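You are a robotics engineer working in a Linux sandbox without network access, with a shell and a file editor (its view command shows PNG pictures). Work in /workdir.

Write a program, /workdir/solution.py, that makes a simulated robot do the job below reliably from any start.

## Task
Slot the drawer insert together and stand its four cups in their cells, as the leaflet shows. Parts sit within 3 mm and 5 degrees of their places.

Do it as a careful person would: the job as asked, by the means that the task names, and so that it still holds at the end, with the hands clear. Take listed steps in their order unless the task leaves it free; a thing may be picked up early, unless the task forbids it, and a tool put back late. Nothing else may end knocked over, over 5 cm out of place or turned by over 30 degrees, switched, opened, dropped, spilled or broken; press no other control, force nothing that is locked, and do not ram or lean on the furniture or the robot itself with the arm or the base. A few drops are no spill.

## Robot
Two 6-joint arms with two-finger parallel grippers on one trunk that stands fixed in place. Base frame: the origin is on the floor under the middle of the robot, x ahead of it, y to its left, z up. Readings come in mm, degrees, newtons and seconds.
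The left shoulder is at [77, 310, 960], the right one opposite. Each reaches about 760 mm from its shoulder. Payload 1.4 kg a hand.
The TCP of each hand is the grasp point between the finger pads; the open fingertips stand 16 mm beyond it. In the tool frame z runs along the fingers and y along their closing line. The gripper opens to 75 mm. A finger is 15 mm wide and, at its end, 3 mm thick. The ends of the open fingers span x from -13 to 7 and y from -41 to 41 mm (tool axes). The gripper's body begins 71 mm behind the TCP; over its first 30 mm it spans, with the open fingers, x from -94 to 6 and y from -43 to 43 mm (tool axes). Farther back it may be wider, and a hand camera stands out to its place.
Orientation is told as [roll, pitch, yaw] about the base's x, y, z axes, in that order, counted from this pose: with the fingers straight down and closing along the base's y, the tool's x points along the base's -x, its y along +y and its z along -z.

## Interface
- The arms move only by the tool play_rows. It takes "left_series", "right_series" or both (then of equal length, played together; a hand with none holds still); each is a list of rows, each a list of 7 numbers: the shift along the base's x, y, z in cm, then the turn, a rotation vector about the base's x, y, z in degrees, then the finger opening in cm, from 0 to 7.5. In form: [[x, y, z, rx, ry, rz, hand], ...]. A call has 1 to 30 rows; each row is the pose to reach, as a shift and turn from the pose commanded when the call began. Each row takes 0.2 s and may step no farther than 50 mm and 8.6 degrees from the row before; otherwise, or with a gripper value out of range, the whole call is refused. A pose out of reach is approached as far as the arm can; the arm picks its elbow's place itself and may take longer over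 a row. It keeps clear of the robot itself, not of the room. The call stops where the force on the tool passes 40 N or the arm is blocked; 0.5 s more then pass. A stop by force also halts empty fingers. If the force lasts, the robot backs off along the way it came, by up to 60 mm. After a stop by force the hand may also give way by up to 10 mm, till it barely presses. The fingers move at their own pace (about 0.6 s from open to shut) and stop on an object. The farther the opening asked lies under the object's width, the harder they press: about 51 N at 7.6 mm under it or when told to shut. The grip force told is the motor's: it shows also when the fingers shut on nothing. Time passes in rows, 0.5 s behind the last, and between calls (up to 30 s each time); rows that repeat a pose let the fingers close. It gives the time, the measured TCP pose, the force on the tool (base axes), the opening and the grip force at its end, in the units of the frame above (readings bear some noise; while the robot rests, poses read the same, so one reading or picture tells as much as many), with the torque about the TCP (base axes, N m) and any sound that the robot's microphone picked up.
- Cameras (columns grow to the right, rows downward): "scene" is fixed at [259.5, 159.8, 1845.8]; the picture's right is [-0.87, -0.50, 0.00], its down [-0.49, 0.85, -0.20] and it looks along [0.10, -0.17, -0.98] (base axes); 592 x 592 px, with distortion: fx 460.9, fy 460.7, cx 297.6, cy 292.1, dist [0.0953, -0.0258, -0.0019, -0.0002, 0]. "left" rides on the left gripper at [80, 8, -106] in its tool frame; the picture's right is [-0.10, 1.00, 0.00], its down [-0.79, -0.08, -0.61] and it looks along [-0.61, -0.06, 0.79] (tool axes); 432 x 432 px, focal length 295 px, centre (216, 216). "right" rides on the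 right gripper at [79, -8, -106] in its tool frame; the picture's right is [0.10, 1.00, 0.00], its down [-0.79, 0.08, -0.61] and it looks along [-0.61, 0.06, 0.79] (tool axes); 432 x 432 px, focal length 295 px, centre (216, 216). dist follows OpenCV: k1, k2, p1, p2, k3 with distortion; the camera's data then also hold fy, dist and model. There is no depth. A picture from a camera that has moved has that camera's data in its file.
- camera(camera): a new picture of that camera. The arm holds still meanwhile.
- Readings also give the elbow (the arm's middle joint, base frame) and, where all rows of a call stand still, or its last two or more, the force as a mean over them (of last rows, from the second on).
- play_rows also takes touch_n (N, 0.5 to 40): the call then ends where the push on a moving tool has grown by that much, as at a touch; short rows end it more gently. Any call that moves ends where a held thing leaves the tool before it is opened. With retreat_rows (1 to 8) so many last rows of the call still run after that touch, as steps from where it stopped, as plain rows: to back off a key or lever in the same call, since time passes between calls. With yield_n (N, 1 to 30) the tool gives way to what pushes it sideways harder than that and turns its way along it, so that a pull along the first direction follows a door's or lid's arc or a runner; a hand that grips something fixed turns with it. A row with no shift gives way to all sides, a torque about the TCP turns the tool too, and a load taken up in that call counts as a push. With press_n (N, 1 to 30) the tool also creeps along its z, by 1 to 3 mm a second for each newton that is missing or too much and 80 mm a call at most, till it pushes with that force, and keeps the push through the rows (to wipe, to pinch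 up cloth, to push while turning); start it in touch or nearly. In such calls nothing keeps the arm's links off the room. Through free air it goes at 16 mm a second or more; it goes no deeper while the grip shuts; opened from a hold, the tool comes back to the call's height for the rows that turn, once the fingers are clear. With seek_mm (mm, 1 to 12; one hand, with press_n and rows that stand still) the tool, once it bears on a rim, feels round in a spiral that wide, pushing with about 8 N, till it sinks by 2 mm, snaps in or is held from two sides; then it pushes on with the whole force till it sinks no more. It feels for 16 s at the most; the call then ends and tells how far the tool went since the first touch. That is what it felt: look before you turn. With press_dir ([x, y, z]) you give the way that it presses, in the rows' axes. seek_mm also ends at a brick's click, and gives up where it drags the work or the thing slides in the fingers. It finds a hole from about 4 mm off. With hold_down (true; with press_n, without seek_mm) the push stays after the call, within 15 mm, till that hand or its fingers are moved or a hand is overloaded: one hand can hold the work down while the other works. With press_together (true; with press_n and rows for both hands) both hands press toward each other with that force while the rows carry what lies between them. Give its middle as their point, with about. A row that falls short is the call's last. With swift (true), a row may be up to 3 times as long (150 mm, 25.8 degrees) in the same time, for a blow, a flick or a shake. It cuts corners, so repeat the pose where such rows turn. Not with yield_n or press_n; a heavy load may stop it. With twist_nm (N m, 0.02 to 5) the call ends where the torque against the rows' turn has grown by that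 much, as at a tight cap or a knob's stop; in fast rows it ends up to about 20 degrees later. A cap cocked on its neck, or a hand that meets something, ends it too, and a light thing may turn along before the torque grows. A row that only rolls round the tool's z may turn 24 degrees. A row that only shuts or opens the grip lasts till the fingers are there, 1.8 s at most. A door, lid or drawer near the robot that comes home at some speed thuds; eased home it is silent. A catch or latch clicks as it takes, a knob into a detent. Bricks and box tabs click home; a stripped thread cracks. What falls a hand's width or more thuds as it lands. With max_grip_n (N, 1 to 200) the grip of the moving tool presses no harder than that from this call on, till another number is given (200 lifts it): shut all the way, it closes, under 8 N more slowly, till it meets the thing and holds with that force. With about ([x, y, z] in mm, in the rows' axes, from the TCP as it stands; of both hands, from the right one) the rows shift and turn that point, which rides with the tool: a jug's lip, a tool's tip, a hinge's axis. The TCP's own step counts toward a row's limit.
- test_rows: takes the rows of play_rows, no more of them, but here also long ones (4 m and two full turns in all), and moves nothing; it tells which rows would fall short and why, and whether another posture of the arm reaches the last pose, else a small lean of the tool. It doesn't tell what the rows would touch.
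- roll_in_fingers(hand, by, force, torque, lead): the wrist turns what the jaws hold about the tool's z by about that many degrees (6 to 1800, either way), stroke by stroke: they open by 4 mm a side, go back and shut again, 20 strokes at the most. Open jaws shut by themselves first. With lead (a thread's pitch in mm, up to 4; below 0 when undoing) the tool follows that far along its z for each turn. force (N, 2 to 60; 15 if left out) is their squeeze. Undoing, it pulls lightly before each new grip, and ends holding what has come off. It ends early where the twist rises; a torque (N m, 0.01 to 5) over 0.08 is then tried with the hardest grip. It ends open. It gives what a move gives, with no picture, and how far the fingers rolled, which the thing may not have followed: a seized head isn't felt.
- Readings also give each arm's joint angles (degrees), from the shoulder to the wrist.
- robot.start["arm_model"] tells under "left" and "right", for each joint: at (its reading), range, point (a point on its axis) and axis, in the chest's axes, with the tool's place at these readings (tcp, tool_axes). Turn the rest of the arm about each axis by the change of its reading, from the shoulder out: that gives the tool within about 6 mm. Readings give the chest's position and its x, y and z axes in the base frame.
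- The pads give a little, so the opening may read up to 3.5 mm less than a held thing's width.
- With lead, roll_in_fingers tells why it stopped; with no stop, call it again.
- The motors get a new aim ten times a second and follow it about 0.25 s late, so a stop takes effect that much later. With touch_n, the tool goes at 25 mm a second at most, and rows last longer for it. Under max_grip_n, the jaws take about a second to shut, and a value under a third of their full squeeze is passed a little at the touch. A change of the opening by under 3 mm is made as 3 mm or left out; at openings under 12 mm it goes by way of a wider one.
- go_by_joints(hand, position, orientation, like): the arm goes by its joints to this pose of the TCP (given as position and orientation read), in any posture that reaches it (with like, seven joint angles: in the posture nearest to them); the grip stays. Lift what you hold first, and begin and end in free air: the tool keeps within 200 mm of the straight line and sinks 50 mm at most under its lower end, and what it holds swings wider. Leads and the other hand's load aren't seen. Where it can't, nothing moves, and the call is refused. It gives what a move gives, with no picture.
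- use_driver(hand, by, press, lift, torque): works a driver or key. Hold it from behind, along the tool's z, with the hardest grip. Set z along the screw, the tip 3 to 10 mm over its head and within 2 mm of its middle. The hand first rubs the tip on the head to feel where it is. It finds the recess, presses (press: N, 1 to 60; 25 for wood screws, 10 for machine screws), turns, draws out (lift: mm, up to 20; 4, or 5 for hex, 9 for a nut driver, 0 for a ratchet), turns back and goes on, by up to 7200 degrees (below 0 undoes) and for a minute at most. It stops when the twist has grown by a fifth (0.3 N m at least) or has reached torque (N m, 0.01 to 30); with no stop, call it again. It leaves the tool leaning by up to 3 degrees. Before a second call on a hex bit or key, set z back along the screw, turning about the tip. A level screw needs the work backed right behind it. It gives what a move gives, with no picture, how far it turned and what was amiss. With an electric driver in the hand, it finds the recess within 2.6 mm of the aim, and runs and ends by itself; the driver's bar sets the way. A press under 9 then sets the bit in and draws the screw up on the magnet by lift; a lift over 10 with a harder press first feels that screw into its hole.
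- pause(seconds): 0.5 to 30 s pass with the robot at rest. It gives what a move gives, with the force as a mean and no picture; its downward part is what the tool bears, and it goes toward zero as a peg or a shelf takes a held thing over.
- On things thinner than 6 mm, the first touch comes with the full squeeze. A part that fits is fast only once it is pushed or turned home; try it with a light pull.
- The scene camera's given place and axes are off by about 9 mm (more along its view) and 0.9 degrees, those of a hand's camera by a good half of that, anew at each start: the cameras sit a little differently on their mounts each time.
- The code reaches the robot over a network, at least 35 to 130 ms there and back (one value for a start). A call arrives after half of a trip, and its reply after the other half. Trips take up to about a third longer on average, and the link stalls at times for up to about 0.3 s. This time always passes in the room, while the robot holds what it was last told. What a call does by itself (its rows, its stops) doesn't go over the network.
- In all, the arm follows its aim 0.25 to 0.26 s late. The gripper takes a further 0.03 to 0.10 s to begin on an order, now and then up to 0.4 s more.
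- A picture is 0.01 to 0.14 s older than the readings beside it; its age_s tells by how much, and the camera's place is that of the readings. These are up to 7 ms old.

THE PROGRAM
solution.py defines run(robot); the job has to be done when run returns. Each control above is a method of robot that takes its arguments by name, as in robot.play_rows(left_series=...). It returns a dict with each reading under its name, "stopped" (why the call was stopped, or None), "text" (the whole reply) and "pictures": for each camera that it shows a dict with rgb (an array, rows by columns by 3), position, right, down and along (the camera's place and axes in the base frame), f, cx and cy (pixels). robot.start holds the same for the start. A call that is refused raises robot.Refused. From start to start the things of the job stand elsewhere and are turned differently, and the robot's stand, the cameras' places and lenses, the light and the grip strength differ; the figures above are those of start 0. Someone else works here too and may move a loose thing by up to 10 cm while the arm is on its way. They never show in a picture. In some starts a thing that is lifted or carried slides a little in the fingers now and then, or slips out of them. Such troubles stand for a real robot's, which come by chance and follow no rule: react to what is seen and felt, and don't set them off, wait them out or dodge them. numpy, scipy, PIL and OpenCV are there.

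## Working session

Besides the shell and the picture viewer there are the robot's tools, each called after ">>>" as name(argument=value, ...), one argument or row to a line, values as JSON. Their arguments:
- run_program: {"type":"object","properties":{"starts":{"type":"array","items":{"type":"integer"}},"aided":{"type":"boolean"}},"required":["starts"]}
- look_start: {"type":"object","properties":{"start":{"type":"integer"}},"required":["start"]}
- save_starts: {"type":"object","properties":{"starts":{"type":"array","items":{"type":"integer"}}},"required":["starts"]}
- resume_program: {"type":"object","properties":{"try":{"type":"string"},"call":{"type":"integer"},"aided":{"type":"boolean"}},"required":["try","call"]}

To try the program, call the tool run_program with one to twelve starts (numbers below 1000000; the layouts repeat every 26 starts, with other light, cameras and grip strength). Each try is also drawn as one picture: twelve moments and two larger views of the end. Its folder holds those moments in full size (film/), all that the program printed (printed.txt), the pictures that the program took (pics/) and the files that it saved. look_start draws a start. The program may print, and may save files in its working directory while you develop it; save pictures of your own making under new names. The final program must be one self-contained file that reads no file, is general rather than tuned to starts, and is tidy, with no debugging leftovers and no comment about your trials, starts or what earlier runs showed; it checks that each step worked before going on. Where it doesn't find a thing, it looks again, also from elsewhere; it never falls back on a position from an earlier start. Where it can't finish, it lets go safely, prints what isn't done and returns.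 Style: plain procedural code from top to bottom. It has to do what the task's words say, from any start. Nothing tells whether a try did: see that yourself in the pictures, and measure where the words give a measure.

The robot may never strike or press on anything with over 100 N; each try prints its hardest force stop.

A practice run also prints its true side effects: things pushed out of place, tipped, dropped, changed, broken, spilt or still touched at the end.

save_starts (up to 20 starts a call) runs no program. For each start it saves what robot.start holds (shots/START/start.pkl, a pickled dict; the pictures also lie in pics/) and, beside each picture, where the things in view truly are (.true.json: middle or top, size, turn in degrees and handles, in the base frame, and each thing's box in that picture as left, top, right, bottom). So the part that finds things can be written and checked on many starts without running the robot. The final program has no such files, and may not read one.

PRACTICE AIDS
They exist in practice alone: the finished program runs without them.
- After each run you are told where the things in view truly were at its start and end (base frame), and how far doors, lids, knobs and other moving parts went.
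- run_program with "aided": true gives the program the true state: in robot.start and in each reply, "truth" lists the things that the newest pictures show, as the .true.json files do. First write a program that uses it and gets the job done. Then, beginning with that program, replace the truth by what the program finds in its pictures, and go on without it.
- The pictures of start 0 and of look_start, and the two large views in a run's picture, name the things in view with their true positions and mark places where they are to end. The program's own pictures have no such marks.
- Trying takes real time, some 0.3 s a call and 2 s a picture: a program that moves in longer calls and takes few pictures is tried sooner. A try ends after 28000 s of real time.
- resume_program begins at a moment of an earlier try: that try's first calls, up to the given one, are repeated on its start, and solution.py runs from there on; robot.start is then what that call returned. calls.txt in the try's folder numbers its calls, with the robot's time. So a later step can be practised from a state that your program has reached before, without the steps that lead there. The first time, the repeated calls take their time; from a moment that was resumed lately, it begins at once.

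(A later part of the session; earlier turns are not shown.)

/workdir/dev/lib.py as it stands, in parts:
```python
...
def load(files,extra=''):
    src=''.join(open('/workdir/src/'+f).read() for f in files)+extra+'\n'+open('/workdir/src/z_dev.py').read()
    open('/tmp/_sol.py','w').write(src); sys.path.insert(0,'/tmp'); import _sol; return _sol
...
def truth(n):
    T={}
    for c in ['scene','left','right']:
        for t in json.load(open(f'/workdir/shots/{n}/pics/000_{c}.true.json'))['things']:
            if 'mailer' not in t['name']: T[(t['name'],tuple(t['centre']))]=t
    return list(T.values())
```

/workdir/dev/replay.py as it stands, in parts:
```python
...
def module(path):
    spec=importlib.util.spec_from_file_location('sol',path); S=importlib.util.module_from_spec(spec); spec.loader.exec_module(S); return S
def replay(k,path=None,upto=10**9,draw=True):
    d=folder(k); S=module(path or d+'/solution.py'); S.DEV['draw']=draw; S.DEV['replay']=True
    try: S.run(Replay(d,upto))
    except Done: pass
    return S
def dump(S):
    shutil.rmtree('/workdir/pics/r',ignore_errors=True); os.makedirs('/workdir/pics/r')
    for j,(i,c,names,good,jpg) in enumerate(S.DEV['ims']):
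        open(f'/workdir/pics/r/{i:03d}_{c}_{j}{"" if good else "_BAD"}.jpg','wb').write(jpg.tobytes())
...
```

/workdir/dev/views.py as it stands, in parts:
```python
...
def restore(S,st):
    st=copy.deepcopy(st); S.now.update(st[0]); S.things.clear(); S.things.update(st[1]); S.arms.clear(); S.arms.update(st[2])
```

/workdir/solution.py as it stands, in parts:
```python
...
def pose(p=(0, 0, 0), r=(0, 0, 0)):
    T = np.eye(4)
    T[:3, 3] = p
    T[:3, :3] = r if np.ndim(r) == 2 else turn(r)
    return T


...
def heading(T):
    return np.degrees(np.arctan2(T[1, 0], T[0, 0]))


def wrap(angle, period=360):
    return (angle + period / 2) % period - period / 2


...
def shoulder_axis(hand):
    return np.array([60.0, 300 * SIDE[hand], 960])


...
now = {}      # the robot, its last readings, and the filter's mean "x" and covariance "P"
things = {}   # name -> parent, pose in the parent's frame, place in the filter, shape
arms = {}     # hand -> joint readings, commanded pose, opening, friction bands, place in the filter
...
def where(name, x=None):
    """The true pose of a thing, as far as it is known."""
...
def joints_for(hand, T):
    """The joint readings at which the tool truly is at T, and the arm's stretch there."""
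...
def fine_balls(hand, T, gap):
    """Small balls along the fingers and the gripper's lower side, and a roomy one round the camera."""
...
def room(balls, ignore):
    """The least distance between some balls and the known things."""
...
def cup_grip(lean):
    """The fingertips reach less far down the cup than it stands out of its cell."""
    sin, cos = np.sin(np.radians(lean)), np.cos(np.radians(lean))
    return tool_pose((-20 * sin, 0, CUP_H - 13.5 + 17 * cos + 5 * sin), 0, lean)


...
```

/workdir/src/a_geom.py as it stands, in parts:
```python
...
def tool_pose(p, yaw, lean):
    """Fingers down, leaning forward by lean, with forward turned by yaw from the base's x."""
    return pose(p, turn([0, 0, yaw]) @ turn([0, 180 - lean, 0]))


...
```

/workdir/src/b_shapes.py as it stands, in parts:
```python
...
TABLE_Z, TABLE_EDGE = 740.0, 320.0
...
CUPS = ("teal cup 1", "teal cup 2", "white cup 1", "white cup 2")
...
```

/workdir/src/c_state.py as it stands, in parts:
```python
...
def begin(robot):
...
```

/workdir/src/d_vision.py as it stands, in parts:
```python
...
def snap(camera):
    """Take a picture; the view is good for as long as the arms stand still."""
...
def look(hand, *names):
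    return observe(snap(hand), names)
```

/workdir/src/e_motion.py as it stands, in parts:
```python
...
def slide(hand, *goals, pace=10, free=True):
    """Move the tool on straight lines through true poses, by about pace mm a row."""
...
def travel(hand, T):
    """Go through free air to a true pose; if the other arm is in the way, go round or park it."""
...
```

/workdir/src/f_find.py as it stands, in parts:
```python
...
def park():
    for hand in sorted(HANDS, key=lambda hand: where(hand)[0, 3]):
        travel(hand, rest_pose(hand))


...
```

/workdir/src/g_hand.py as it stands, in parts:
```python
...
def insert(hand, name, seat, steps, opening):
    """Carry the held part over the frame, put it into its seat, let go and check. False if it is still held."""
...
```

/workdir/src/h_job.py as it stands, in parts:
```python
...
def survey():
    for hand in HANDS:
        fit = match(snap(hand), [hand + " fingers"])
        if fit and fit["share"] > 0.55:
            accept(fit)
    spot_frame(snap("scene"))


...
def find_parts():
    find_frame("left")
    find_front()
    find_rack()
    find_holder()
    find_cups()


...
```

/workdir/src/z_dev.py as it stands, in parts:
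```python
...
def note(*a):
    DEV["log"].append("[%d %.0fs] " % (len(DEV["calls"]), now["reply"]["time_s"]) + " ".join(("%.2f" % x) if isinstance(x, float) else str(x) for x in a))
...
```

```bash
cd /workdir; cat src/h_job.py src/z_dev.py; cat dev/sm.py dev/build.py dev/ed.py
```

```text
# ---------------------------------------------------------------- dividers and bar

WORK_X = 435   # where both arms reach all of the frame
BOARDS = {"short 1": (SHORT_GROOVES[0], 0, FLOOR, 90), "short 2": (SHORT_GROOVES[1], 0, FLOOR, 90),
          "long 1": (0, LONG_GROOVES[0], FLOOR, 0), "long 2": (0, LONG_GROOVES[1], FLOOR, 0),
          "long 3": (0, LONG_GROOVES[2], FLOOR, 0), "bar": (BAR_X, 0, 34, 90)}


def hand_over(name):
    """Pass a long divider from the left hand to the right one, which turns it end for end."""
    crosswise = pose([400, -15, TABLE_Z + 130], [0, 0, -90])
    travel("left", tool_for("left", crosswise))
    go_to_view("right", carry(where(name), [20, 0, 30]), 25, 55, 300, [where("left")])
    allow_slide(name, 3, 2)
    look("right", name)
    take("right", name, tool_pose((46.5, 0, 38), 180, 28), 42, 28, 200)
    arms["left"]["holds"] = None
    set_opening("left", 28)
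    slide("left", pose([0, 40, 60]) @ where("left"))
    set_opening("left", 75)


def board_steps(name, seat, first):
    """One end goes in first and is set against the frame; then the other end comes down."""
    entry, slope = FRAME_H - seat[2, 3], size_of(name)[0] * np.radians(3)
    steps = [(-1.3, entry + 6 + slope, 3), (-1.3, entry - 7 + slope, 3), (3, entry - 7 + slope, 3), (2, entry - 9, 0)]
    steps += [(0, lift, 0) for lift in (entry / 2 + 3, entry / 2 - 9) if lift < entry - 10] + [(0, -3, 0)]
    return [pose([first * shift, 0, lift], [0, first * tilt, 0]) for shift, lift, tilt in steps]


def fit_board(name):
    turned = name.startswith("long") and now["facing"] < 0
    hand = "right" if name == "bar" else "left"
    if not any(arms[side]["holds"] == name for side in HANDS):
        if name == "bar":
            find_holder()
            take(hand, name, tool_pose((-30.25, 0, 31), 0, 20), 62, 22, 200)
        else:
            find_rack()
            take(hand, name, tool_pose((-83 if turned else -35, 0, 38), 0, 28), 42, 22, 200)
        rise(hand, 110)
    if turned:
        if arms["left"]["holds"]:
            hand_over(name)
        hand = "right"
    seat = in_frame(*BOARDS[name])
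    if not name.startswith("long"):
        seat = pose(seat[:3, 3], [0, 0, -90 * SIDE[hand]])
    steps = board_steps(name, seat, -1 if name.startswith("long") and not turned else 1)
    if not insert(hand, name, seat, steps, 22):
        raise Mishap(f"the {name} does not go into its place")


# ---------------------------------------------------------------- cups

CELLS = [("teal", 109.5, 90.75), ("white", 109.5, -30.25), ("white", 46.5, 30.25), ("teal", 46.5, -90.75)]
LEANS = np.arange(10, 61, 5)
CUP_FORCE = 45


def cup_grip(lean):
    """The fingertips reach less far down the cup than it stands out of its cell."""
    sin, cos = np.sin(np.radians(lean)), np.cos(np.radians(lean))
    return tool_pose((-20 * sin, 0, CUP_H - 13.5 + 17 * cos + 5 * sin), 0, lean)


def cup_steps(hand, T):
    """The corner towards the arm dips into the cell at T and is set against its walls; then the cup is righted."""
    side = np.sign(carry(inv(T), shoulder_axis(hand))[1])
    corner = np.array([-CUP_FOOT, side * CUP_FOOT, 0])
    steps = [(3, 57, 7), (3, 45, 7), (-2.5, 45, 7), (-2, 39, 0), (0, 20, 0), (0, -2.5, 0)]
    return [pose(corner + [shift, -side * shift, lift], [-side * tilt, -tilt, 0]) @ pose(-corner) for shift, lift, tilt in steps]


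def grip_costs(hand, name, T, in_cell=False):
    """How awkward it is to hold the cup at T, for each of its sides and each lean of the hand."""
    costs = np.full((4, len(LEANS)), np.inf)
    outward = T[:2, 3] - shoulder_axis(hand)[:2]
    for side in range(4):
        askew = abs(wrap(heading(T) + 90 * side - np.degrees(np.arctan2(outward[1], outward[0]))))
        cup = T @ pose(r=[0, 0, 90 * side])
        poses = [raised(cup, 8), cup @ cup_steps(hand, cup)[0], raised(cup, 39)] if in_cell else [cup]
        for k, lean in enumerate(LEANS if askew < 95 else ()):
            tools = [place @ cup_grip(lean) for place in poses]
            if all(reachable(hand, tool, 510) for tool in tools):
                stretch, space = joints_for(hand, tools[-1])[1], room(fine_balls(hand, tools[0], 72), [name])
                if space > 2:
                    costs[side, k] = (((lean - 22) / 20) ** 2 + (askew / 70) ** 2 + (max(0, stretch - 470) / 18) ** 2
                                      + (max(0, 14 - space) / 6) ** 2)
    return costs


def best_carry(starts, ends):
    """The least awkward way between two tables of costs: cost, hand, side at the start, side at the end, lean."""
    options = []
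    for hand in starts:
        total = starts[hand][:, None] + ends[hand][None]
        first, last, k = np.unravel_index(total.argmin(), total.shape)
        options.append((total.min(), hand, first, last, LEANS[k]))
    return min(options)


def free_spots(name):
    """Places on the table, right of the frame, where a cup can be stood meanwhile; the roomiest first."""
    y = where("frame")[1, 3]
    spots = [(room(np.array([[u, v, TABLE_Z + 10, 37]]), [name, "table"]), u, v)
             for u in range(380, 601, 44) for v in y - np.arange(215, 316, 33)]
    return [pose([u, v, TABLE_Z], [0, 0, yaw]) for space, u, v in sorted(spots, reverse=True) if space > 20 for yaw in (0, 30, 60)]


def plan_carry(name, seat):
    """How to carry the cup straight to its seat, or else to a spot from which it can be; then also that spot."""
    here = {hand: grip_costs(hand, name, where(name)) for hand in HANDS}
    there = {hand: grip_costs(hand, name, where("frame") @ seat, True) for hand in HANDS}
    plans = [(*best_carry(here, there), None)]
    for spot in free_spots(name):
        if min(plans, key=lambda plan: plan[0])[0] < 7:
            break
        between_stop = {hand: grip_costs(hand, name, spot) for hand in HANDS}
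        first, second = best_carry(here, between_stop), best_carry(between_stop, there)
        plans.append((0.4 * first[0] + second[0] + 2, *first[1:], spot))
    plan = min(plans, key=lambda plan: plan[0])
    note("   plan", len(plans), "%.1f" % plans[0][0], "%.1f" % plan[0], *plan[1:5], None if plan[5] is None else plan[5][:2, 3])  #DEV
    if plan[0] == np.inf:
        raise GiveUp(f"the {name} is out of reach")
    return plan[1:]


def set_down(hand, name, spot):
    travel(hand, tool_for(hand, raised(spot, 100)))
    slide(hand, tool_for(hand, raised(spot, 12)))
    slide(hand, tool_for(hand, raised(spot, -3)), pace=3, free=False)
    set_on_table(name, *where(name)[:2, 3], heading(where(name)), 3, 3)
    let_go(hand, 72)


def set_aside(hand, name):
    """Stand the held cup on the first free spot that the hand reaches."""
    for spot in free_spots(name):
        for side in range(4):
            T = spot @ pose(r=[0, 0, 90 * side])
            if reachable(hand, tool_for(hand, T)) and room(fine_balls(hand, tool_for(hand, T), 72), [name]) > 5:
                return set_down(hand, name, T)
    raise GiveUp(f"there is no room to set the {name} down")


def look_at_cup(name):
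    """Measure a cup and its neighbours from close by."""
    middle = carry(where(name), [0, 0, CUP_H / 2])
    outward = middle - shoulder_axis("right")
    go_to_view("right", middle, np.degrees(np.arctan2(outward[1], outward[0])), 35, 250)
    view = snap("right")
    loose = [cup for cup in CUPS if cup not in now["done"] and norm(where(cup)[:2, 3] - middle[:2]) < 150]
    for cup in loose:
        loosen(cup, [4, 4, 0, 0, 0, 6])
    if name not in observe(view, loose):
        things[name]["known"] = False
        spot_cups(view)
        raise Mishap(f"the {name} is not where it was")


def stand_cup():
    """Stand the nearest of the loose cups in the farthest free cell of its colour."""
    for _ in range(3):
        find_cups()
        name = min((cup for cup in CUPS if cup not in now["done"]), key=lambda cup: norm(where(cup)[:3, 3] - shoulder_axis("right")))
        seats = [in_frame(x, y, FLOOR, 0) for colour, x, y in CELLS if name.startswith(colour)]
        seat = max((seat for seat in seats if all(norm(seat[:3, 3] - taken[:3, 3]) > 1 for taken in now["done"].values())),
                   key=lambda seat: seat[0, 3] + seat[1, 3])
        note("=====", name, where(name)[:2, 3], seat[:2, 3])  #DEV
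        look_at_cup(name)
        hand, first, last, lean, spot = plan_carry(name, seat)
        set_on_table(name, *where(name)[:2, 3], heading(where(name)) + 90 * first, 3, 3)
        take(hand, name, cup_grip(lean), 45, 72, CUP_FORCE)
        rise(hand, 105)
        look(hand, name)
        quarter = pose(r=[0, 0, 90 * last])
        if spot is not None:
            set_down(hand, name, spot @ quarter)
        elif insert(hand, name, seat @ quarter, cup_steps(hand, where("frame") @ seat @ quarter), 64):
            return
        else:
            set_aside(hand, name)
    raise Mishap(f"the {name} cannot be brought to its cell")


# ---------------------------------------------------------------- the job

def survey():
    for hand in HANDS:
        fit = match(snap(hand), [hand + " fingers"])
        if fit and fit["share"] > 0.55:
            accept(fit)
    spot_frame(snap("scene"))


def persist(step, *arguments):
    """Do a step, beginning it again after each mishap."""
    for _ in range(5):
        note("=====", step.__name__, *arguments)  #DEV
        try:
            return step(*arguments)
        except Mishap as mishap:
            note("MISHAP", mishap)  #DEV
            reason = mishap
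            if "slipped" in str(mishap): raise GiveUp(mishap)  #DEV
    raise GiveUp(reason)


def find_parts():
    find_frame("left")
    find_front()
    find_rack()
    find_holder()
    find_cups()


def run(robot):
    begin(robot)
    now["done"] = {}
    try:
        survey()
        persist(find_parts)
        home = where("frame")[0, 3]
        persist(shift_frame, WORK_X, clear_lane(WORK_X))
        for name in BOARDS:
            persist(fit_board, name)
        for _ in CUPS:
            persist(stand_cup)
        persist(shift_frame, home - 15, clear_lane(home - 15))
    except GiveUp as reason:
        note("GIVE UP", reason)  #DEV
        print(f"Not finished: {reason}. Not in place: {', '.join(name for name in (*BOARDS, *CUPS) if name not in now['done']) or 'nothing'}.")
        snap("scene"); snap("left"); snap("right")  #DEV
    park()
import pickle, time, os, traceback
np.set_printoptions(precision=2, suppress=True, linewidth=200)
DEV = {"log": [], "calls": [], "n": 0, "draw": False, "ims": [], "views": []}
def note(*a):
    DEV["log"].append("[%d %.0fs] " % (len(DEV["calls"]), now["reply"]["time_s"]) + " ".join(("%.2f" % x) if isinstance(x, float) else str(x) for x in a))
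def overlay(view, fit, k=2):
    im = cv2.resize(view["picture"]["rgb"], None, fx=k, fy=k, interpolation=cv2.INTER_CUBIC)[..., ::-1].copy()
    m = cv2.resize(view["mask"].astype(np.uint8), None, fx=k, fy=k, interpolation=0)
    cv2.drawContours(im, cv2.findContours(m, cv2.RETR_LIST, cv2.CHAIN_APPROX_SIMPLE)[0], -1, (255, 80, 0), 1)
    if fit:
        f = lambda q: tuple(np.rint(((q + .5) * k - .5) * 16).astype(int).tolist())
        for p, t, s in zip(fit["edges"]["pixels"], fit["edges"]["tangent"], fit["support"]):
            cv2.line(im, f(p - t * .7), f(p + t * .7), (0, 255, 0) if s > .4 else (255, 0, 255), 1, cv2.LINE_AA, 4)
    return im
def trace_fit(view, found, fit):
    note("  fit", view["camera"][:-7], "u%.1f" % norm(fit["u"]), " ".join("%s:%.0f/%d" % (n.replace(" ", ""), s.sum(), len(s)) for n, s in found.items()))
    if DEV["draw"]:
        DEV["ims"].append((len(DEV["calls"]), view["camera"][:-7], list(found), all(len(s) < 10 or s.mean() > .47 for s in found.values()), cv2.imencode(".jpg", overlay(view, fit))[1]))
class Recorder:
    def __init__(s, robot):
        s.r = robot; s.start = robot.start; s.Refused = robot.Refused; DEV["start"] = s.slim(robot.start)
    def slim(s, rep):
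        return {**{k: v for k, v in rep.items() if k != "pictures"}, "pictures": {c: {k: v for k, v in p.items() if k != "rgb"} for c, p in rep.get("pictures", {}).items()}}
    def __getattr__(s, name):
        def call(**kw):
            rep = getattr(s.r, name)(**kw); DEV["calls"].append((name, kw, s.slim(rep))); return rep
        return call
_run = run
def run(robot):
    t = time.process_time()
    try: _run(Recorder(robot))
    except Exception: DEV["log"].append(traceback.format_exc()); print(traceback.format_exc()[-600:])
    DEV["log"].append("cpu %.0f" % (time.process_time() - t))
    if not DEV.get("replay"):
        open("log.txt", "w").write("\n".join(DEV["log"]) + "\n")
        pickle.dump((DEV["start"], DEV["calls"]), open("calls.pkl", "wb"))
"""sm.py run: short summary of each try of a run"""
import sys,glob,re
for d in sorted(glob.glob(f'/workdir/runs/{int(sys.argv[1]):03d}_start*')):
    try: L=open(d+'/log.txt').read().split('\n')
    except OSError: print(d,'no log'); continue
    seats=[l for l in L if 'SEAT' in l]
    print('##',d.split('_')[-1],'seated',len(seats),L[-2],'|',open(d+'/printed.txt').read().strip()[:150])
    for l in L:
        if re.search('MISHAP|NOT IN|STOPPED|GIVE UP|Error'+('|MISSED' if len(sys.argv)>2 else ''),l): print('   ',l[:170])
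"""build.py [final] [extra files...]: concatenate src into solution.py"""
import sys,glob,os,re
args=sys.argv[1:]; final='final' in args; extra=[a for a in args if a!='final']
files=[f for f in sorted(glob.glob('/workdir/src/[a-y]_*.py'))]
src=''.join(open(f).read() for f in files+extra)
if final:
    src=''.join(l for l in src.splitlines(True) if not l.rstrip().endswith('#DEV')).rstrip()+'\n'
else:
    src+='\n'+open('/workdir/src/z_dev.py').read()
open('/workdir/solution.py','w').write(src); compile(src,'solution.py','exec'); print(len(src.splitlines()),'lines')
def sub(p,*pairs):
    p='/workdir/src/'+p; s=open(p).read()
    for a,b in pairs:
        assert a in s,(p,a); s=s.replace(a,b)
    open(p,'w').write(s)
def cut(p,a,b,new):
    p='/workdir/src/'+p; s=open(p).read(); i=s.index(a); j=s.index(b,i) if b else len(s); open(p,'w').write(s[:i]+new+s[j:])
```

```bash
cd /workdir; python3 dev/sm.py 11 x; tail -60 runs/011_start46/log.txt | cut -c1-200
```

```text
## start0 seated 10 cpu 124 | 
    [157 232s]    NOT IN
    [181 257s]    NOT IN
    [331 460s]   MISSED ['bar'] -> ['bar']
    [336 469s]   MISSED ['bar'] -> ['bar']
    [339 475s]   MISSED ['bar'] -> ['bar']
    [342 481s]   MISSED ['bar'] -> ['bar']
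    [345 487s]   MISSED ['bar'] -> ['bar']
    [348 493s]   MISSED ['bar'] -> ['bar']
    [351 499s]   MISSED ['bar'] -> ['bar']
## start37 seated 10 cpu 122 | 
    [352 540s]   MISSED ['bar'] -> ['bar']
    [356 548s]   MISSED ['bar'] -> ['bar']
    [359 553s]   MISSED ['bar'] -> ['bar']
    [362 558s]   MISSED ['bar'] -> ['bar']
    [365 564s]   MISSED ['bar'] -> ['bar']
    [368 569s]   MISSED ['bar'] -> ['bar']
    [371 574s]   MISSED ['bar'] -> ['bar']
    [425 654s]   MISSED ['white cup 1'] -> ['white cup 1']
## start46 seated 9 cpu 115 | Not finished: the white cup 2 is out of reach. Not in place: white cup 2.
    [162 227s]   MISSED ['long 1'] -> ['long 1']
    [165 232s]   MISSED ['long 1'] -> ['long 1']
    [280 392s]   MISSED ['bar'] -> ['bar']
    [285 400s]   MISSED ['bar'] -> ['bar']
    [290 408s]   MISSED ['bar'] -> ['bar']
    [293 414s]   MISSED ['bar'] -> ['bar']
    [296 420s]   MISSED ['bar'] -> ['bar']
    [299 426s]   MISSED ['bar'] -> ['bar']
    [302 432s]   MISSED ['bar'] -> ['bar']
    [305 437s]   MISSED ['bar'] -> ['bar']
    [455 661s] GIVE UP the white cup 2 is out of reach
[398 577s]   fit left u0.6 frame:232/311 tealcup1:15/18
[399 577s]   fit right u2.8 frame:85/123 tealcup1:14/19
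[399 577s]    in hand [-1.68  0.23  0.16 -0.32  1.56 -0.26]
[399 577s]    step [ 1.34 -0.75 -1.17  0.01  1.02 -0.07] high -0.7 F [ 0.8 -0.6  2.1]
[401 580s]   fit left u0.7 frame:227/307 tealcup1:5/8
[402 580s]   fit right u1.3 frame:84/121 tealcup1:12/15
[402 580s]    in hand [-2.31  0.23  0.14 -0.31  1.96 -0.23]
[402 580s]    step [ 1.07 -0.29  2.55 -0.04  0.7  -0.  ] high 2.9 F [4.4 3.4 7.3]
[406 587s]   fit left u1.3 frame:238/311 tealcup1:21/27
[406 587s]    SEAT teal cup 1 [ 0.33 -0.08  0.56  0.17  0.05 -0.05] True
[406 587s] ===== stand_cup
[406 587s] ===== white cup 1 [ 683.12 -236.12] [109.5  -30.25]
[406 587s]    view right 5.85 45 330
[408 591s]   fit right u2.6 whitecup1:41/46
[408 591s]    plan 1 4.5 4.5 right 3 0 45 None
[410 594s]   fit right u1.0 whitecup1:11/11
[412 596s]   fit right u0.7 whitecup1:28/29
[417 605s]    grip white cup 1 [-0.1   0.08  0.4   0.04 -0.01 -0.05] gap 51.10 39.50
[419 608s]   fit right u1.0 whitecup1:22/26
[419 608s]    parks left -5.92
[421 617s]    view left -75 70 332.95
[423 622s]   fit left u1.0 frame:279/370 whitecup1:24/28
[424 622s]   fit right u0.9 frame:42/53 whitecup1:18/27
[428 628s]   fit left u1.4 frame:251/338 whitecup1:22/25
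[429 628s]   fit right u3.0 frame:55/76 whitecup1:20/27
[429 628s]    in hand [ 0.91  0.23 -1.28 -0.24  1.27 -0.32]
[429 628s]    hover [-0.22  2.57 -0.98  0.03  0.16 -0.  ] True
[433 633s]   fit left u0.9 frame:251/338 whitecup1:24/26
[434 633s]   fit right u2.0 frame:60/79 whitecup1:19/27
[434 633s]    in hand [ 1.2   0.26 -1.32 -0.24  1.24 -0.41]
[434 633s]    hover [ 0.21  0.06 -0.49  0.05 -0.02  0.  ] True
[436 636s]   fit left u1.4 frame:243/327 whitecup1:23/26
[437 636s]   fit right u1.8 frame:68/95 whitecup1:18/23
[437 636s]    in hand [ 0.99  0.27 -1.23 -0.24  1.25 -0.54]
[437 636s]    step [-1.78 -2.49 -2.66 -0.27  0.31 -0.15] high -2.4 F [-1.1 -0.3  1.7]
[439 638s]   fit left u0.8 frame:247/335 whitecup1:22/23
[440 638s]   fit right u1.7 frame:65/92 whitecup1:20/26
[440 638s]    in hand [ 1.    0.3  -1.24 -0.2   1.24 -0.56]
[440 638s]    step [ 1.05  0.48  1.57  0.15 -0.07 -0.22] high 1.7 F [ 6.4  7.  -1.2]
[442 643s]   fit left u0.9 frame:248/335 whitecup1:19/23
[443 643s]   fit right u2.1 frame:68/97 whitecup1:17/22
[443 643s]    in hand [ 1.29  0.28 -0.39 -0.19 -0.18 -0.58]
[443 643s]    step [ 1.64 -0.41  0.93 -0.01 -1.28 -0.1 ] high 1.5 F [-8.3 -8.9 -1.2]
[445 646s]   fit left u0.5 frame:227/312 whitecup1:13/13
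[446 646s]   fit right u1.3 frame:81/111 whitecup1:13/16
[446 646s]    in hand [ 1.41  0.28 -0.39 -0.22 -0.27 -0.58]
[446 646s]    step [-2.1   0.17 -1.   -0.41  0.13  0.38] high -0.8 F [-7.9 -7.7  0.2]
[448 649s]   fit left u1.3 frame:186/263 whitecup1:9/9
[449 649s]   fit right u1.5 frame:75/106 whitecup1:11/12
[449 649s]    in hand [ 1.1   0.28 -0.34 -0.23 -0.25 -0.58]
[449 649s]    step [ 0.91  1.99  3.28  0.36 -0.4   0.43] high 3.6 F [-0.2  2.1  4.5]
[453 657s]   fit left u1.3 frame:254/344 whitecup1:25/28
[453 657s]    SEAT white cup 1 [ 0.82  0.23  0.19 -0.14  0.09 -0.07] True
[453 657s] ===== stand_cup
[453 657s] ===== white cup 2 [774.96 -75.24] [46.5  30.25]
[453 657s]    view right 17.45 65 290
[455 661s]   fit right u2.0 whitecup2:40/46
[455 661s]    plan 58 inf inf left 0 0 10 None
[455 661s] GIVE UP the white cup 2 is out of reach
cpu 115
```

```bash
cd /workdir; cat dev/replay.py dev/views.py dev/lib.py dev/mt.py; ls shots/0 shots/0/*; ls runs/011_start46
```

```text
"""replay.py run [solution]: rerun a try offline on its recorded replies, drawing the fits to /workdir/pics/r/"""
import sys,glob,pickle,cv2,os,shutil,importlib.util,numpy as np
class Done(BaseException): pass
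def folder(k):
    a,_,b=str(k).partition('_'); return sorted(glob.glob(f'/workdir/runs/{int(a):03d}_start{b or "*"}'))[0]
class Replay:
    Refused=RuntimeError
    def __init__(s,d,upto=10**9):
        s.d=d; start,s.calls=pickle.load(open(d+'/calls.pkl','rb')); s.i=0; s.upto=upto; s.files=dict(zip([i for i,c in enumerate(s.calls,1) if c[2]['pictures']],[f for f in sorted(glob.glob(d+'/pics/*.png'),key=lambda f:int(os.path.basename(f).split('_')[0])) if '/000_' not in f])); s.start=s.fill(start,0)
    def fill(s,rep,i):
        rep=dict(rep); rep['pictures']={c:{**p,'rgb':cv2.imread(s.files[i] if i else f'{s.d}/pics/000_{c}.png')[...,::-1].copy()} for c,p in rep['pictures'].items()}; return rep
    def __getattr__(s,name):
        def call(**kw):
            if s.i>=min(len(s.calls),s.upto): raise Done()
            n,k,rep=s.calls[s.i]; s.i+=1
            if n!=name or k.get('camera')!=kw.get('camera'): print('diverged at',s.i,n,name); raise Done()
            return s.fill(rep,s.i)
        return call
def module(path):
    spec=importlib.util.spec_from_file_location('sol',path); S=importlib.util.module_from_spec(spec); spec.loader.exec_module(S); return S
def replay(k,path=None,upto=10**9,draw=True):
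    d=folder(k); S=module(path or d+'/solution.py'); S.DEV['draw']=draw; S.DEV['replay']=True
    try: S.run(Replay(d,upto))
    except Done: pass
    return S
def dump(S):
    shutil.rmtree('/workdir/pics/r',ignore_errors=True); os.makedirs('/workdir/pics/r')
    for j,(i,c,names,good,jpg) in enumerate(S.DEV['ims']):
        open(f'/workdir/pics/r/{i:03d}_{c}_{j}{"" if good else "_BAD"}.jpg','wb').write(jpg.tobytes())
if __name__=='__main__':
    S=replay(sys.argv[1],sys.argv[2] if len(sys.argv)>2 and sys.argv[2]!='-' else None,int(sys.argv[3]) if len(sys.argv)>3 else 10**9); dump(S)
    open('/workdir/pics/r/log.txt','w').write('\n'.join(S.DEV['log'])+'\n'); print(len(S.DEV['ims']),'fits')
"""collect (view, filter state) of every picture of a recorded try"""
import replay,copy,numpy as np
def collect(k,path=None,upto=10**9):
    d=replay.folder(k); S=replay.module(path or d+'/solution.py'); S.DEV['replay']=True; V=[]; snap=S.snap; last=[None]
    def state(): return copy.deepcopy(({k:v for k,v in S.now.items() if k!='robot'},S.things,S.arms))
    R=replay.Replay(d,upto); tr=S.take_readings
    def snap2(c):
        v=snap(c); V.append({'call':R.i,'view':v,'state':state()}); return v
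    S.snap=snap2; ob=S.observe
    def ob2(*a,**k):
        g=ob(*a,**k); V[-1]['after']=state(); return g
    S.observe=ob2
    try: S.run(R)
    except replay.Done: pass
    S.observe=ob; S.snap=snap
    return S,V,R
def restore(S,st):
    st=copy.deepcopy(st); S.now.update(st[0]); S.things.clear(); S.things.update(st[1]); S.arms.clear(); S.arms.update(st[2])
import pickle,glob,json,os,sys
def load(files,extra=''):
    src=''.join(open('/workdir/src/'+f).read() for f in files)+extra+'\n'+open('/workdir/src/z_dev.py').read()
    open('/tmp/_sol.py','w').write(src); sys.path.insert(0,'/tmp'); import _sol; return _sol
class Shot:
    Refused=RuntimeError
    def __init__(s,n): s.start=pickle.load(open(f'/workdir/shots/{n}/start.pkl','rb'))
    def camera(s,camera): return s.start
def truth(n):
    T={}
    for c in ['scene','left','right']:
        for t in json.load(open(f'/workdir/shots/{n}/pics/000_{c}.true.json'))['things']:
            if 'mailer' not in t['name']: T[(t['name'],tuple(t['centre']))]=t
    return list(T.values())
import sys,cv2,numpy as np,glob,os
def mont(files,out,cols=3,size=432,crop=None):
    ims=[]
    for f in files:
        im=cv2.imread(f) if isinstance(f,str) else f
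        im=cv2.resize(im,(size,size),interpolation=cv2.INTER_CUBIC)
        if isinstance(f,str): cv2.putText(im,os.path.basename(f)[:-4],(4,16),0,.5,(0,255,255),1)
        ims.append(im)
    while len(ims)%cols: ims.append(np.zeros_like(ims[0]))
    cv2.imwrite(out,np.vstack([np.hstack(ims[i:i+cols]) for i in range(0,len(ims),cols)]))
if __name__=='__main__':
    mont(sys.argv[3:],'/workdir/pics/m.png',int(sys.argv[1]),int(sys.argv[2]))
shots/0/start.pkl

shots/0:
pics
start.pkl

shots/0/pics:
000_left.json
000_left.png
000_left.true.json
000_right.json
000_right.png
000_right.true.json
000_scene.json
000_scene.png
000_scene.true.json
calls.pkl
calls.txt
film
film.png
log.txt
pics
printed.txt
solution.py
```

```bash
cd /workdir/dev; cat > /tmp/c.py <<'E'
import sys; sys.path.insert(0,'/workdir/dev')
import lib,numpy as np
for n in range(26):
    T=lib.truth(n)
    fr=[t for t in T if 'frame' in t['name']][0]
    s='%2d fr %s %s | '%(n,np.round(fr['centre'][:2]).astype(int),fr.get('turn',fr.get('yaw')))
    seen=[]
    for t in T:
        if 'cup' in t['name']:
            c=np.array(t['centre']); o=c[:2]-[60,-300]
            s+=' %s(%d,%d,%s r%d)'%(t['name'][0],c[0],c[1],t.get('turn',t.get('yaw')),np.hypot(*o))
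    print(s)
print(T[0]); print([ (t['name'],t['centre'],t.get('size')) for t in T])
E
python3 /tmp/c.py | cut -c1-900; grep -n "" ../runs/011_start0/log.txt | sed -n '/\[13[0-9] /,/\[20[0-9] /p' | grep -v " fit " | cut -c1-150 | head -70
```

```text
 0 fr [520   0] -91.0 |  t(720,-299,-161.0 r660) w(365,-224,28.0 r314) w(454,-305,-87.0 r394) t(371,-310,-159.0 r311)
 1 fr [545  61] -91.0 |  t(376,-276,129.0 r316) w(424,-176,-85.0 r384) w(582,-165,-134.0 r539) t(537,-255,2.0 r479)
 2 fr [504 -95] -84.0 |  t(439,-406,-86.0 r393) w(571,-322,-95.0 r511) w(659,-335,-55.0 r600) t(672,-419,165.0 r623)
 3 fr [499 -97] -93.0 |  t(689,-347,77.0 r630) w(354,-297,-14.0 r294) w(517,-360,-175.0 r460) t(410,-392,84.0 r361)
 4 fr [495  -7] -91.0 |  t(592,-213,-4.0 r539) w(416,-228,-72.0 r363) w(388,-334,-162.0 r329) t(644,-296,139.0 r584)
 5 fr [508  65] -87.0 |  t(588,-196,20.0 r538) w(504,-230,84.0 r449) w(703,-178,2.0 r654) t(383,-212,145.0 r334)
 6 fr [487  22] -91.0 |  t(618,-288,-14.0 r558) w(385,-282,46.0 r325) w(725,-274,121.0 r665) t(491,-262,-96.0 r432)
 7 fr [537 116] -87.0 |  t(607,-146,89.0 r568) w(436,-113,-169.0 r419) w(774,-145,-102.0 r730) t(370,-259,176.0 r312)
 8 fr [510   4] -89.0 |  t(782,-263,73.0 r722) w(388,-226,58.0 r336) w(614,-325,93.0 r554) t(507,-224,-108.0 r453)
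 9 fr [496 -30] -90.0 |  t(602,-332,-158.0 r542) w(486,-362,-164.0 r430) w(377,-403,124.0 r333) t(471,-266,-49.0 r412)
10 fr [526  17] -94.0 |  t(453,-218,-94.0 r401) w(408,-305,-80.0 r348) w(579,-231,-148.0 r523) t(753,-285,-2.0 r693)
11 fr [539 -50] 87.0 |  t(385,-343,-105.0 r327) w(362,-242,-4.0 r307) w(766,-288,163.0 r706) t(582,-298,-94.0 r522)
12 fr [508 -91] -93.0 |  t(425,-346,177.0 r367) w(527,-321,119.0 r467) w(709,-418,53.0 r659) t(695,-304,42.0 r635)
13 fr [564   3] -89.0 |  t(625,-246,96.0 r567) w(505,-262,91.0 r446) w(722,-318,51.0 r662) t(358,-278,-93.0 r298)
14 fr [542  14] -88.0 |  t(622,-235,170.0 r565) w(367,-270,43.0 r308) w(766,-219,159.0 r710) t(532,-265,-32.0 r473)
15 fr [490   2] -89.0 |  t(699,-321,91.0 r639) w(709,-219,-13.0 r654) w(524,-225,97.0 r470) t(599,-319,172.0 r539)
16 fr [509  -4] -90.0 |  t(556,-244,-170.0 r499) w(401,-217,-109.0 r350) w(473,-299,-80.0 r413) t(384,-320,-159.0 r324)
17 fr [530 -74] -91.0 |  t(691,-402,120.0 r639) w(407,-323,-90.0 r347) w(660,-315,-114.0 r600) t(550,-339,-91.0 r491)
18 fr [532 -44] -96.0 |  t(612,-389,-93.0 r559) w(399,-266,133.0 r340) w(542,-284,-88.0 r482) t(711,-236,171.0 r654)
19 fr [554  60] -90.0 |  t(608,-193,-122.0 r558) w(428,-237,33.0 r373) w(595,-279,-5.0 r535) t(727,-153,-39.0 r683)
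20 fr [546 110] -86.0 |  t(508,-128,22.0 r479) w(672,-233,-23.0 r615) w(764,-72,-24.0 r740) t(379,-263,45.0 r321)
21 fr [552 -92] -93.0 |  t(406,-383,12.0 r355) w(675,-438,41.0 r630) w(488,-336,-89.0 r429) t(630,-318,59.0 r570)
22 fr [507 -39] -85.0 |  t(371,-436,-35.0 r339) w(420,-332,-72.0 r361) w(533,-375,-155.0 r478) t(780,-234,-22.0 r723)
23 fr [540  11] -86.0 |  t(366,-267,143.0 r307) w(577,-251,-19.0 r519) w(703,-309,-166.0 r643) t(474,-246,110.0 r417)
24 fr [519 104] -92.0 |  t(593,-161,17.0 r550) w(412,-131,-79.0 r390) w(503,-137,97.0 r472) t(387,-234,-31.0 r333)
25 fr [552   7] 94.0 |  t(497,-250,-179.0 r439) w(396,-213,-101.0 r347) w(691,-205,103.0 r638) t(649,-336,-113.0 r590)
{'name': 'insert frame', 'centre': [552.0, 7.0, 768.0], 'size': [260.0, 300.0, 56.0], 'yaw': 94.0, 'tilt': 0, 'foot_top_z': [740.0, 796.0], 'box': [396, 232, 432, 346]}
[('insert frame', [552.0, 7.0, 768.0], [260.0, 300.0, 56.0]), ('short divider', [525.0, 279.0, 765.0], [244.0, 6.0, 50.0]), ('short divider', [525.0, 211.0, 765.0], [244.0, 6.0, 50.0]), ('long divider', [525.0, 313.0, 765.0], [284.0, 6.0, 50.0]), ('long divider', [525.0, 245.0, 765.0], [284.0, 6.0, 50.0]), ('long divider', [525.0, 177.0, 765.0], [284.0, 6.0, 50.0]), ('walnut rest bar', [525.0, -160.0, 757.0], [234.0, 6.0, 34.0]), ('teal insert cup', [497.0, -250.0, 773.0], [52.0, 52.0, 66.0]), ('white insert cup', [396.0, -213.0, 773.0], [52.0, 52.0, 66.0]), ('white insert cup', [691.0, -205.0, 773.0], [52.0, 52.0, 66.0]), ('teal insert cup', [649.0, -336.0, 773.0], [52.0, 52.0, 66.0])]
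128:[134 201s]    grip long 1 [ 0.08 -0.74  0.34 -0.08  0.19  0.17] gap 5.20 51.30
129:[135 204s]    parks right -92.09
130:[137 213s]    view right 75 60 351.00
135:[145 223s]    in hand [-1.25  0.1  -1.22  0.68  0.09  0.13]
136:[145 223s]    hover [-0.44  0.19 -1.81  0.16  0.15 -0.27] True
139:[148 225s]    in hand [-1.28  0.09 -1.22  0.72  0.09  0.12]
140:[148 225s]    hover [ 0.16 -0.46  0.67 -0.05 -0.06 -0.27] True
143:[151 228s]    in hand [-1.    0.09 -1.13  0.75  0.05  0.1 ]
144:[151 228s]    step [ 0.41 -0.39  1.77 -0.12 -0.23 -0.26] high 2.3 F [0.5 0.  2. ]
147:[154 230s]    in hand [-0.87  0.07 -1.32  0.81  0.02  0.12]
148:[154 230s]    step [ 1.83  1.65 -1.1   0.13  0.03  0.27] high -1.0 F [ 7.2 -6.4 -1.3]
151:[157 232s]    in hand [-1.26  0.06 -1.23  0.83 -0.01  0.11]
152:[157 232s]    step [ 0.78 -0.52  5.01  0.27 -1.16 -0.24] high 7.9 F [-5.2  6.6  1.1]
153:[157 232s]    NOT IN
154:[159 237s]    view right 95 60 351.00
159:[167 245s]    in hand [-0.48  0.06 -1.28  0.86 -0.07  0.12]
160:[167 245s]    hover [-0.32  0.84 -1.21  0.18 -0.19 -0.03] True
163:[172 249s]    in hand [-0.75  0.06 -1.29  0.86 -0.02  0.11]
164:[172 249s]    hover [-0.89 -1.04  0.59 -0.09  0.09 -0.27] True
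167:[175 252s]    in hand [-0.9   0.06 -1.05  0.85 -0.07  0.08]
168:[175 252s]    step [-1.42 -0.23  1.89 -0.06  0.06 -0.26] high 2.0 F [-0.5  0.1  1.8]
171:[178 254s]    in hand [-0.58  0.06 -1.18  0.87 -0.06  0.09]
172:[178 254s]    step [ 2.12  2.23 -0.87  0.01 -0.04  0.51] high -0.8 F [ 5.4 -6.4 -1.5]
175:[181 257s]    in hand [-0.4   0.06 -1.08  0.85 -0.02  0.06]
176:[181 257s]    step [ 1.33 -1.8   6.7   0.03 -0.95 -0.52] high 9.0 F [-5.1  6.5  0.6]
177:[181 257s]    NOT IN
178:[183 261s]    view right 75 60 351.00
183:[191 269s]    in hand [-0.71  0.04 -1.41  0.91 -0.06  0.11]
184:[191 269s]    hover [ 1.43 -0.23 -0.87 -0.11 -0.39 -0.18] True
187:[196 274s]    in hand [-0.84  0.04 -1.25  0.89 -0.01  0.07]
188:[196 274s]    hover [-0.88  0.67 -1.03  0.02  0.11  0.01] True
191:[199 277s]    in hand [-0.56  0.02 -1.35  0.93 -0.02  0.06]
192:[199 277s]    step [ 0.24  0.6   2.11  0.04 -0.13  0.06] high 2.4 F [-0.1  0.8  1.7]
```

View /workdir/runs/011_start46/film.png

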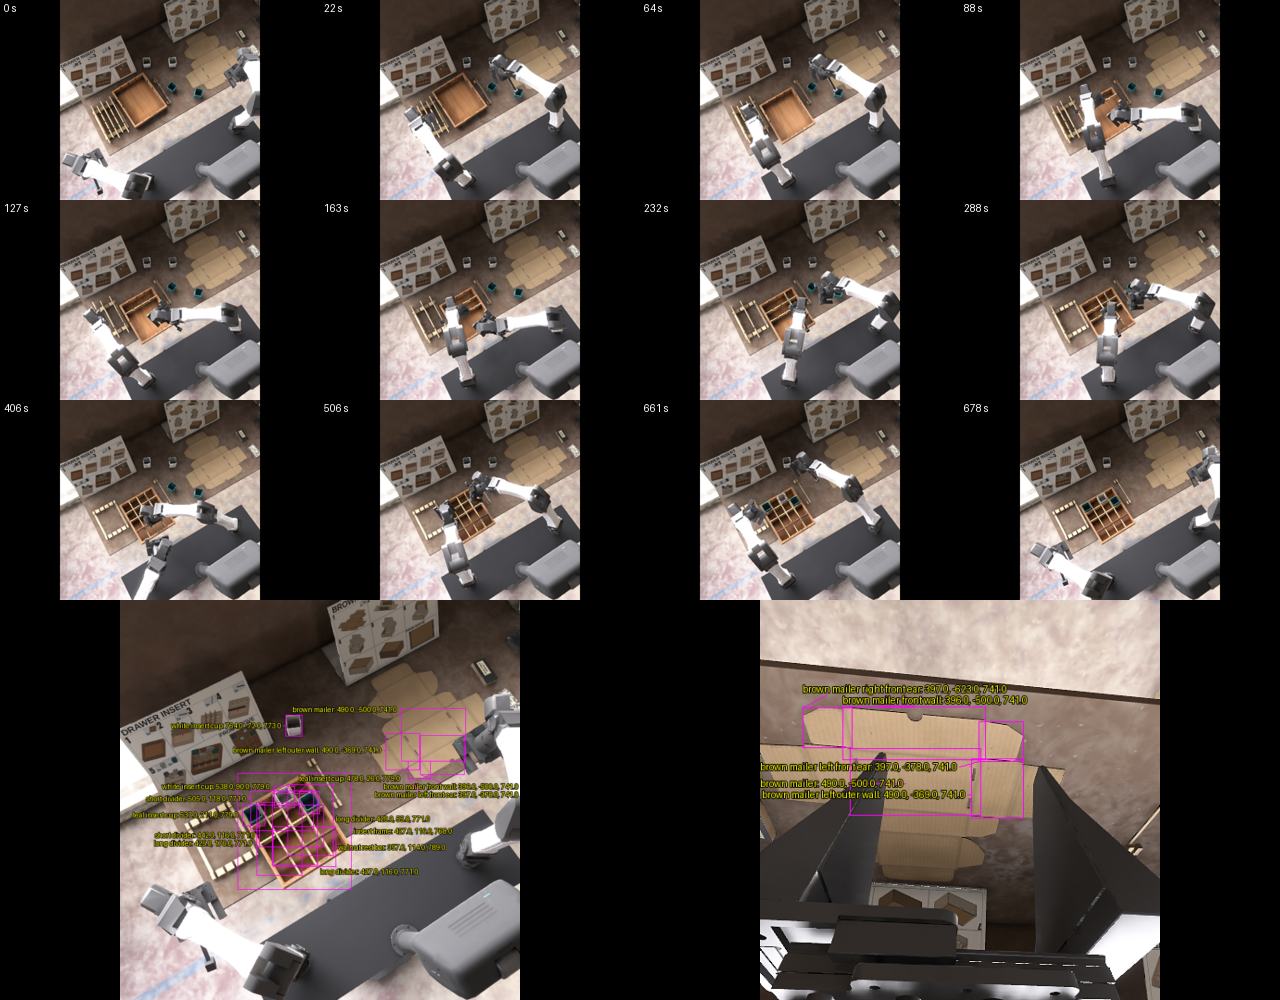

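```bash
cd /workdir/dev; cat > /tmp/d.py <<'E'
import sys; sys.path.insert(0,'/workdir/dev')
import replay,views,pickle,numpy as np,copy
S=replay.replay('11_46',upto=455,draw=False)
st=({k:v for k,v in S.now.items() if k!='robot'},S.things,S.arms)
pickle.dump(st,open('/tmp/st46.pkl','wb'))
E
time python3 /tmp/d.py
cat > /tmp/e.py <<'E'
import sys; sys.path.insert(0,'/workdir/dev')
import replay,views,pickle,numpy as np,copy
S=replay.module('/workdir/solution.py'); views.restore(S,pickle.load(open('/tmp/st46.pkl','rb')))
name='white cup 2'; T=S.where(name); print(T[:3,3],S.heading(T))
for h in S.HANDS: print(h,S.now['x'][S.arms[h]['slot']][:6],S.now['x'][S.things[h+' mount']['slot']])
for h in S.HANDS:
  o=T[:2,3]-S.shoulder_axis(h)[:2]; az=np.degrees(np.arctan2(o[1],o[0])); print(h,np.hypot(*o),az)
  for side in range(4):
    ask=S.wrap(S.heading(T)+90*side-az)
    if abs(ask)>60: continue
    for lean in range(45,91,5):
        tool=T@S.pose(r=[0,0,90*side])@S.cup_grip(lean)
        q,s=S.joints_for(h,tool); print('  ask %.0f lean %d'%(ask,lean),q.round(0),'%.0f'%s,'room %.0f'%S.room(S.fine_balls(h,tool,72),[name]))
E
python3 /tmp/e.py
```

```text
Not finished: the white cup 2 is out of reach. Not in place: white cup 2.
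[770.87 -76.19 740.02] 64.56055470810618
left [-0.27  0.75  0.57 -3.41  0.36 -1.44] [-2.42 -0.38  1.75 -0.2  -1.09 -0.05]
right [ 0.37  0.94  0.31 -1.58 -1.4  -2.34] [ 4.76 -1.76  3.23 -0.31 -0.79  0.06]
left 804.2759840025574 -27.88760687371303
  ask 2 lean 45 [-28.  86.  14.  38.   1.  -1.] 635 room 28
  ask 2 lean 50 [-28.  87.  14.  32.   2.  -1.] 616 room 21
  ask 2 lean 55 [-28.  89.  14.  25.   2.  -1.] 599 room 17
  ask 2 lean 60 [-28.  90.  14.  19.   2.  -0.] 583 room 16
  ask 2 lean 65 [-28.  92.  14.  12.   2.  -0.] 569 room 4
  ask 2 lean 70 [-28.  94.  14.   5.   2.   0.] 558 room -9
  ask 2 lean 75 [-28.  96.  14.  -2.   2.   0.] 549 room -21
  ask 2 lean 80 [-28.  98.  14.  -9.   3.   1.] 543 room -32
  ask 2 lean 85 [-28. 101.  14. -17.   3.   1.] 540 room -32
  ask 2 lean 90 [-28. 103.  14. -24.   3.   1.] 539 room -32
right 745.2722379122316 17.475928074504086
  ask 47 lean 45 [ 11.  85.  14.  51.  37. -41.] 621 room 53
  ask 47 lean 50 [ 10.  86.  14.  46.  41. -39.] 607 room 42
  ask 47 lean 55 [  9.  87.  14.  40.  44. -37.] 594 room 29
  ask 47 lean 60 [  8.  88.  14.  34.  48. -34.] 582 room 16
  ask 47 lean 65 [  7.  90.  14.  27.  51. -30.] 570 room 4
  ask 47 lean 70 [  7.  92.  14.  18.  54. -25.] 561 room -9
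  ask 47 lean 75 [  6.  94.  14.   8.  57. -19.] 553 room -22
  ask 47 lean 80 [  5.  97.  14.  -2.  59. -13.] 547 room -32
  ask 47 lean 85 [  5. 100.  14. -14.  60.  -5.] 546 room -32
  ask 47 lean 90 [  5. 103.  14. -27.  61.   3.] 548 room -32
  ask -43 lean 45 [ 23.  84.  14.  49. -30.  42.] 613 room 22
  ask -43 lean 50 [ 24.  85.  14.  44. -34.  40.] 599 room 14
  ask -43 lean 55 [ 25.  86.  14.  38. -38.  38.] 585 room 10
  ask -43 lean 60 [ 26.  88.  14.  32. -41.  35.] 572 room 10
  ask -43 lean 65 [ 26.  90.  14.  25. -44.  32.] 561 room 4
  ask -43 lean 70 [ 27.  92.  14.  17. -47.  28.] 551 room -9
  ask -43 lean 75 [ 28.  94.  14.   7. -50.  23.] 543 room -21
  ask -43 lean 80 [ 28.  97.  14.  -3. -52.  17.] 538 room -32
  ask -43 lean 85 [ 29.  99.  14. -14. -53.  10.] 536 room -32
  ask -43 lean 90 [ 29. 102.  14. -25. -54.   3.] 538 room -32
real	1m37.757s
user	2m13.433s
sys	0m0.226s
```

```bash
cd /workdir; cat > dev/x_lean.py <<'E'

def run(robot):
    begin(robot)
    now["done"] = {}
    survey()
    find_parts()
    hand = "right"
    for lean, spot in ((75, (700, -215)), (68, (700, -215))):
        travel(hand, tool_pose((*spot, TABLE_Z + 150), 5, lean))
        look(hand, *CUPS)
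        for z in range(100, 39, -5):
            slide(hand, tool_pose((*spot, TABLE_Z + z), 5, lean), pace=4, free=False)
            T = where(hand)
            note("lean", lean, "z", z, "is %.1f" % (T[2, 3] - TABLE_Z), "lean %.1f" % np.degrees(np.arccos(-T[2, 2])), np.array(now["reply"][hand + "_ft_force"]), np.array(now["reply"][hand + "_moment"]))
            if T[2, 3] - TABLE_Z > z + 9:
                break
        snap("left")
        slide(hand, tool_pose((*spot, TABLE_Z + 150), 5, lean))
    park()
E
python3 dev/build.py dev/x_lean.py
```

```text
1615 lines
```

>>> run_program(
  starts=[9],
)

```text
start 9: the program ran to its end; ended at 78 s after 43 calls; force stops 0; side effects: none; picture: runs/012_start9/film.png
truly, at the start (base frame, mm): insert frame middle [496.0, -30.0, 768.0], turned -90.0 degrees; short divider middle [525.0, 229.0, 765.0], turned 0.0 degrees; short divider middle [525.0, 161.0, 765.0], turned 0.0 degrees; long divider middle [525.0, 263.0, 765.0], turned 0.0 degrees; long divider middle [525.0, 195.0, 765.0], turned 0.0 degrees; long divider middle [525.0, 127.0, 765.0], turned 0.0 degrees; walnut rest bar middle [525.0, -210.0, 757.0], turned 0.0 degrees; teal insert cup middle [602.0, -332.0, 773.0], turned -158.0 degrees; white insert cup middle [486.0, -362.0, 773.0], turned -164.0 degrees; white insert cup middle [377.0, -403.0, 773.0], turned 124.0 degrees; teal insert cup middle [471.0, -266.0, 773.0], turned -49.0 degrees; brown mailer left front ear middle [397.0, -528.0, 741.0], turned to -0.0 degrees (shut 90.0, open 0.0); brown mailer front wall middle [396.0, -650.0, 741.0], turned to 0.0 degrees (shut 90.0, open 0.0); brown mailer left wall top middle [490.0, -483.0, 741.0], turned to 0.0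 degrees (shut 90.0, open 0.0); brown mailer left outer wall middle [490.0, -519.0, 741.0], turned to 0.0 degrees (shut 90.0, open 0.0); brown mailer left inner wall middle [490.0, -448.0, 741.0], turned to 0.0 degrees (shut 90.0, open 0.0)
truly, at the end (base frame, mm): insert frame middle [496.0, -30.0, 768.0], turned -90.0 degrees; short divider middle [525.0, 229.0, 765.0], turned 0.0 degrees; short divider middle [525.0, 161.0, 765.0], turned 0.0 degrees; long divider middle [525.0, 263.0, 765.0], turned 0.0 degrees; long divider middle [525.0, 195.0, 765.0], turned 0.0 degrees; long divider middle [525.0, 127.0, 765.0], turned 0.0 degrees; walnut rest bar middle [525.0, -210.0, 757.0], turned 0.0 degrees; teal insert cup middle [602.0, -332.0, 773.0], turned -158.0 degrees; white insert cup middle [486.0, -362.0, 773.0], turned -164.0 degrees; white insert cup middle [377.0, -403.0, 773.0], turned 124.0 degrees; teal insert cup middle [471.0, -266.0, 773.0], turned -49.0 degrees; brown mailer left front ear middle [397.0, -528.0, 741.0], turned to -0.0 degrees (shut 90.0, open 0.0); brown mailer left inner wall middle [490.0, -448.0, 741.0], turned to 0.0 degrees (shut 90.0, open 0.0); brown mailer left wall top middle [490.0, -483.0, 741.0], turned to 0.0 degrees (shut 90.0, open 0.0); brown mailer left outer wall middle [490.0, -519.0, 741.0], turned to 0.0 degrees (shut 90.0, open 0.0); brown mailer front wall middle [396.0, -650.0, 741.0], turned to 0.0 degrees (shut 90.0, open 0.0)
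truly, parts that move: brown mailer left front ear turns from 90 (shut) to 0 (open) degrees: -0 at the start, -0 to -0 on the way, -0 at the end; brown mailer front wall turns from 90 (shut) to 0 (open) degrees: 0 at the start, 0 to 0 on the way, 0 at the end; brown mailer left wall top turns from 90 (shut) to 0 (open) degrees: 0 at the start, 0 to 0 on the way, 0 at the end; brown mailer left outer wall turns from 90 (shut) to 0 (open) degrees: 0 at the start, 0 to 0 on the way, 0 at the end; brown mailer left inner wall turns from 90 (shut) to 0 (open) degrees: 0 at the start, 0 to 0 on the way, 0 at the end; brown mailer left back ear turns from 90 (shut) to 0 (open) degrees: 0 at the start, 0 to 0 on the way, 0 at the end; brown mailer left lid wing turns from 90 (shut) to 0 (open) degrees: 0 at the start, 0 to 0 on the way, 0 at the end
```

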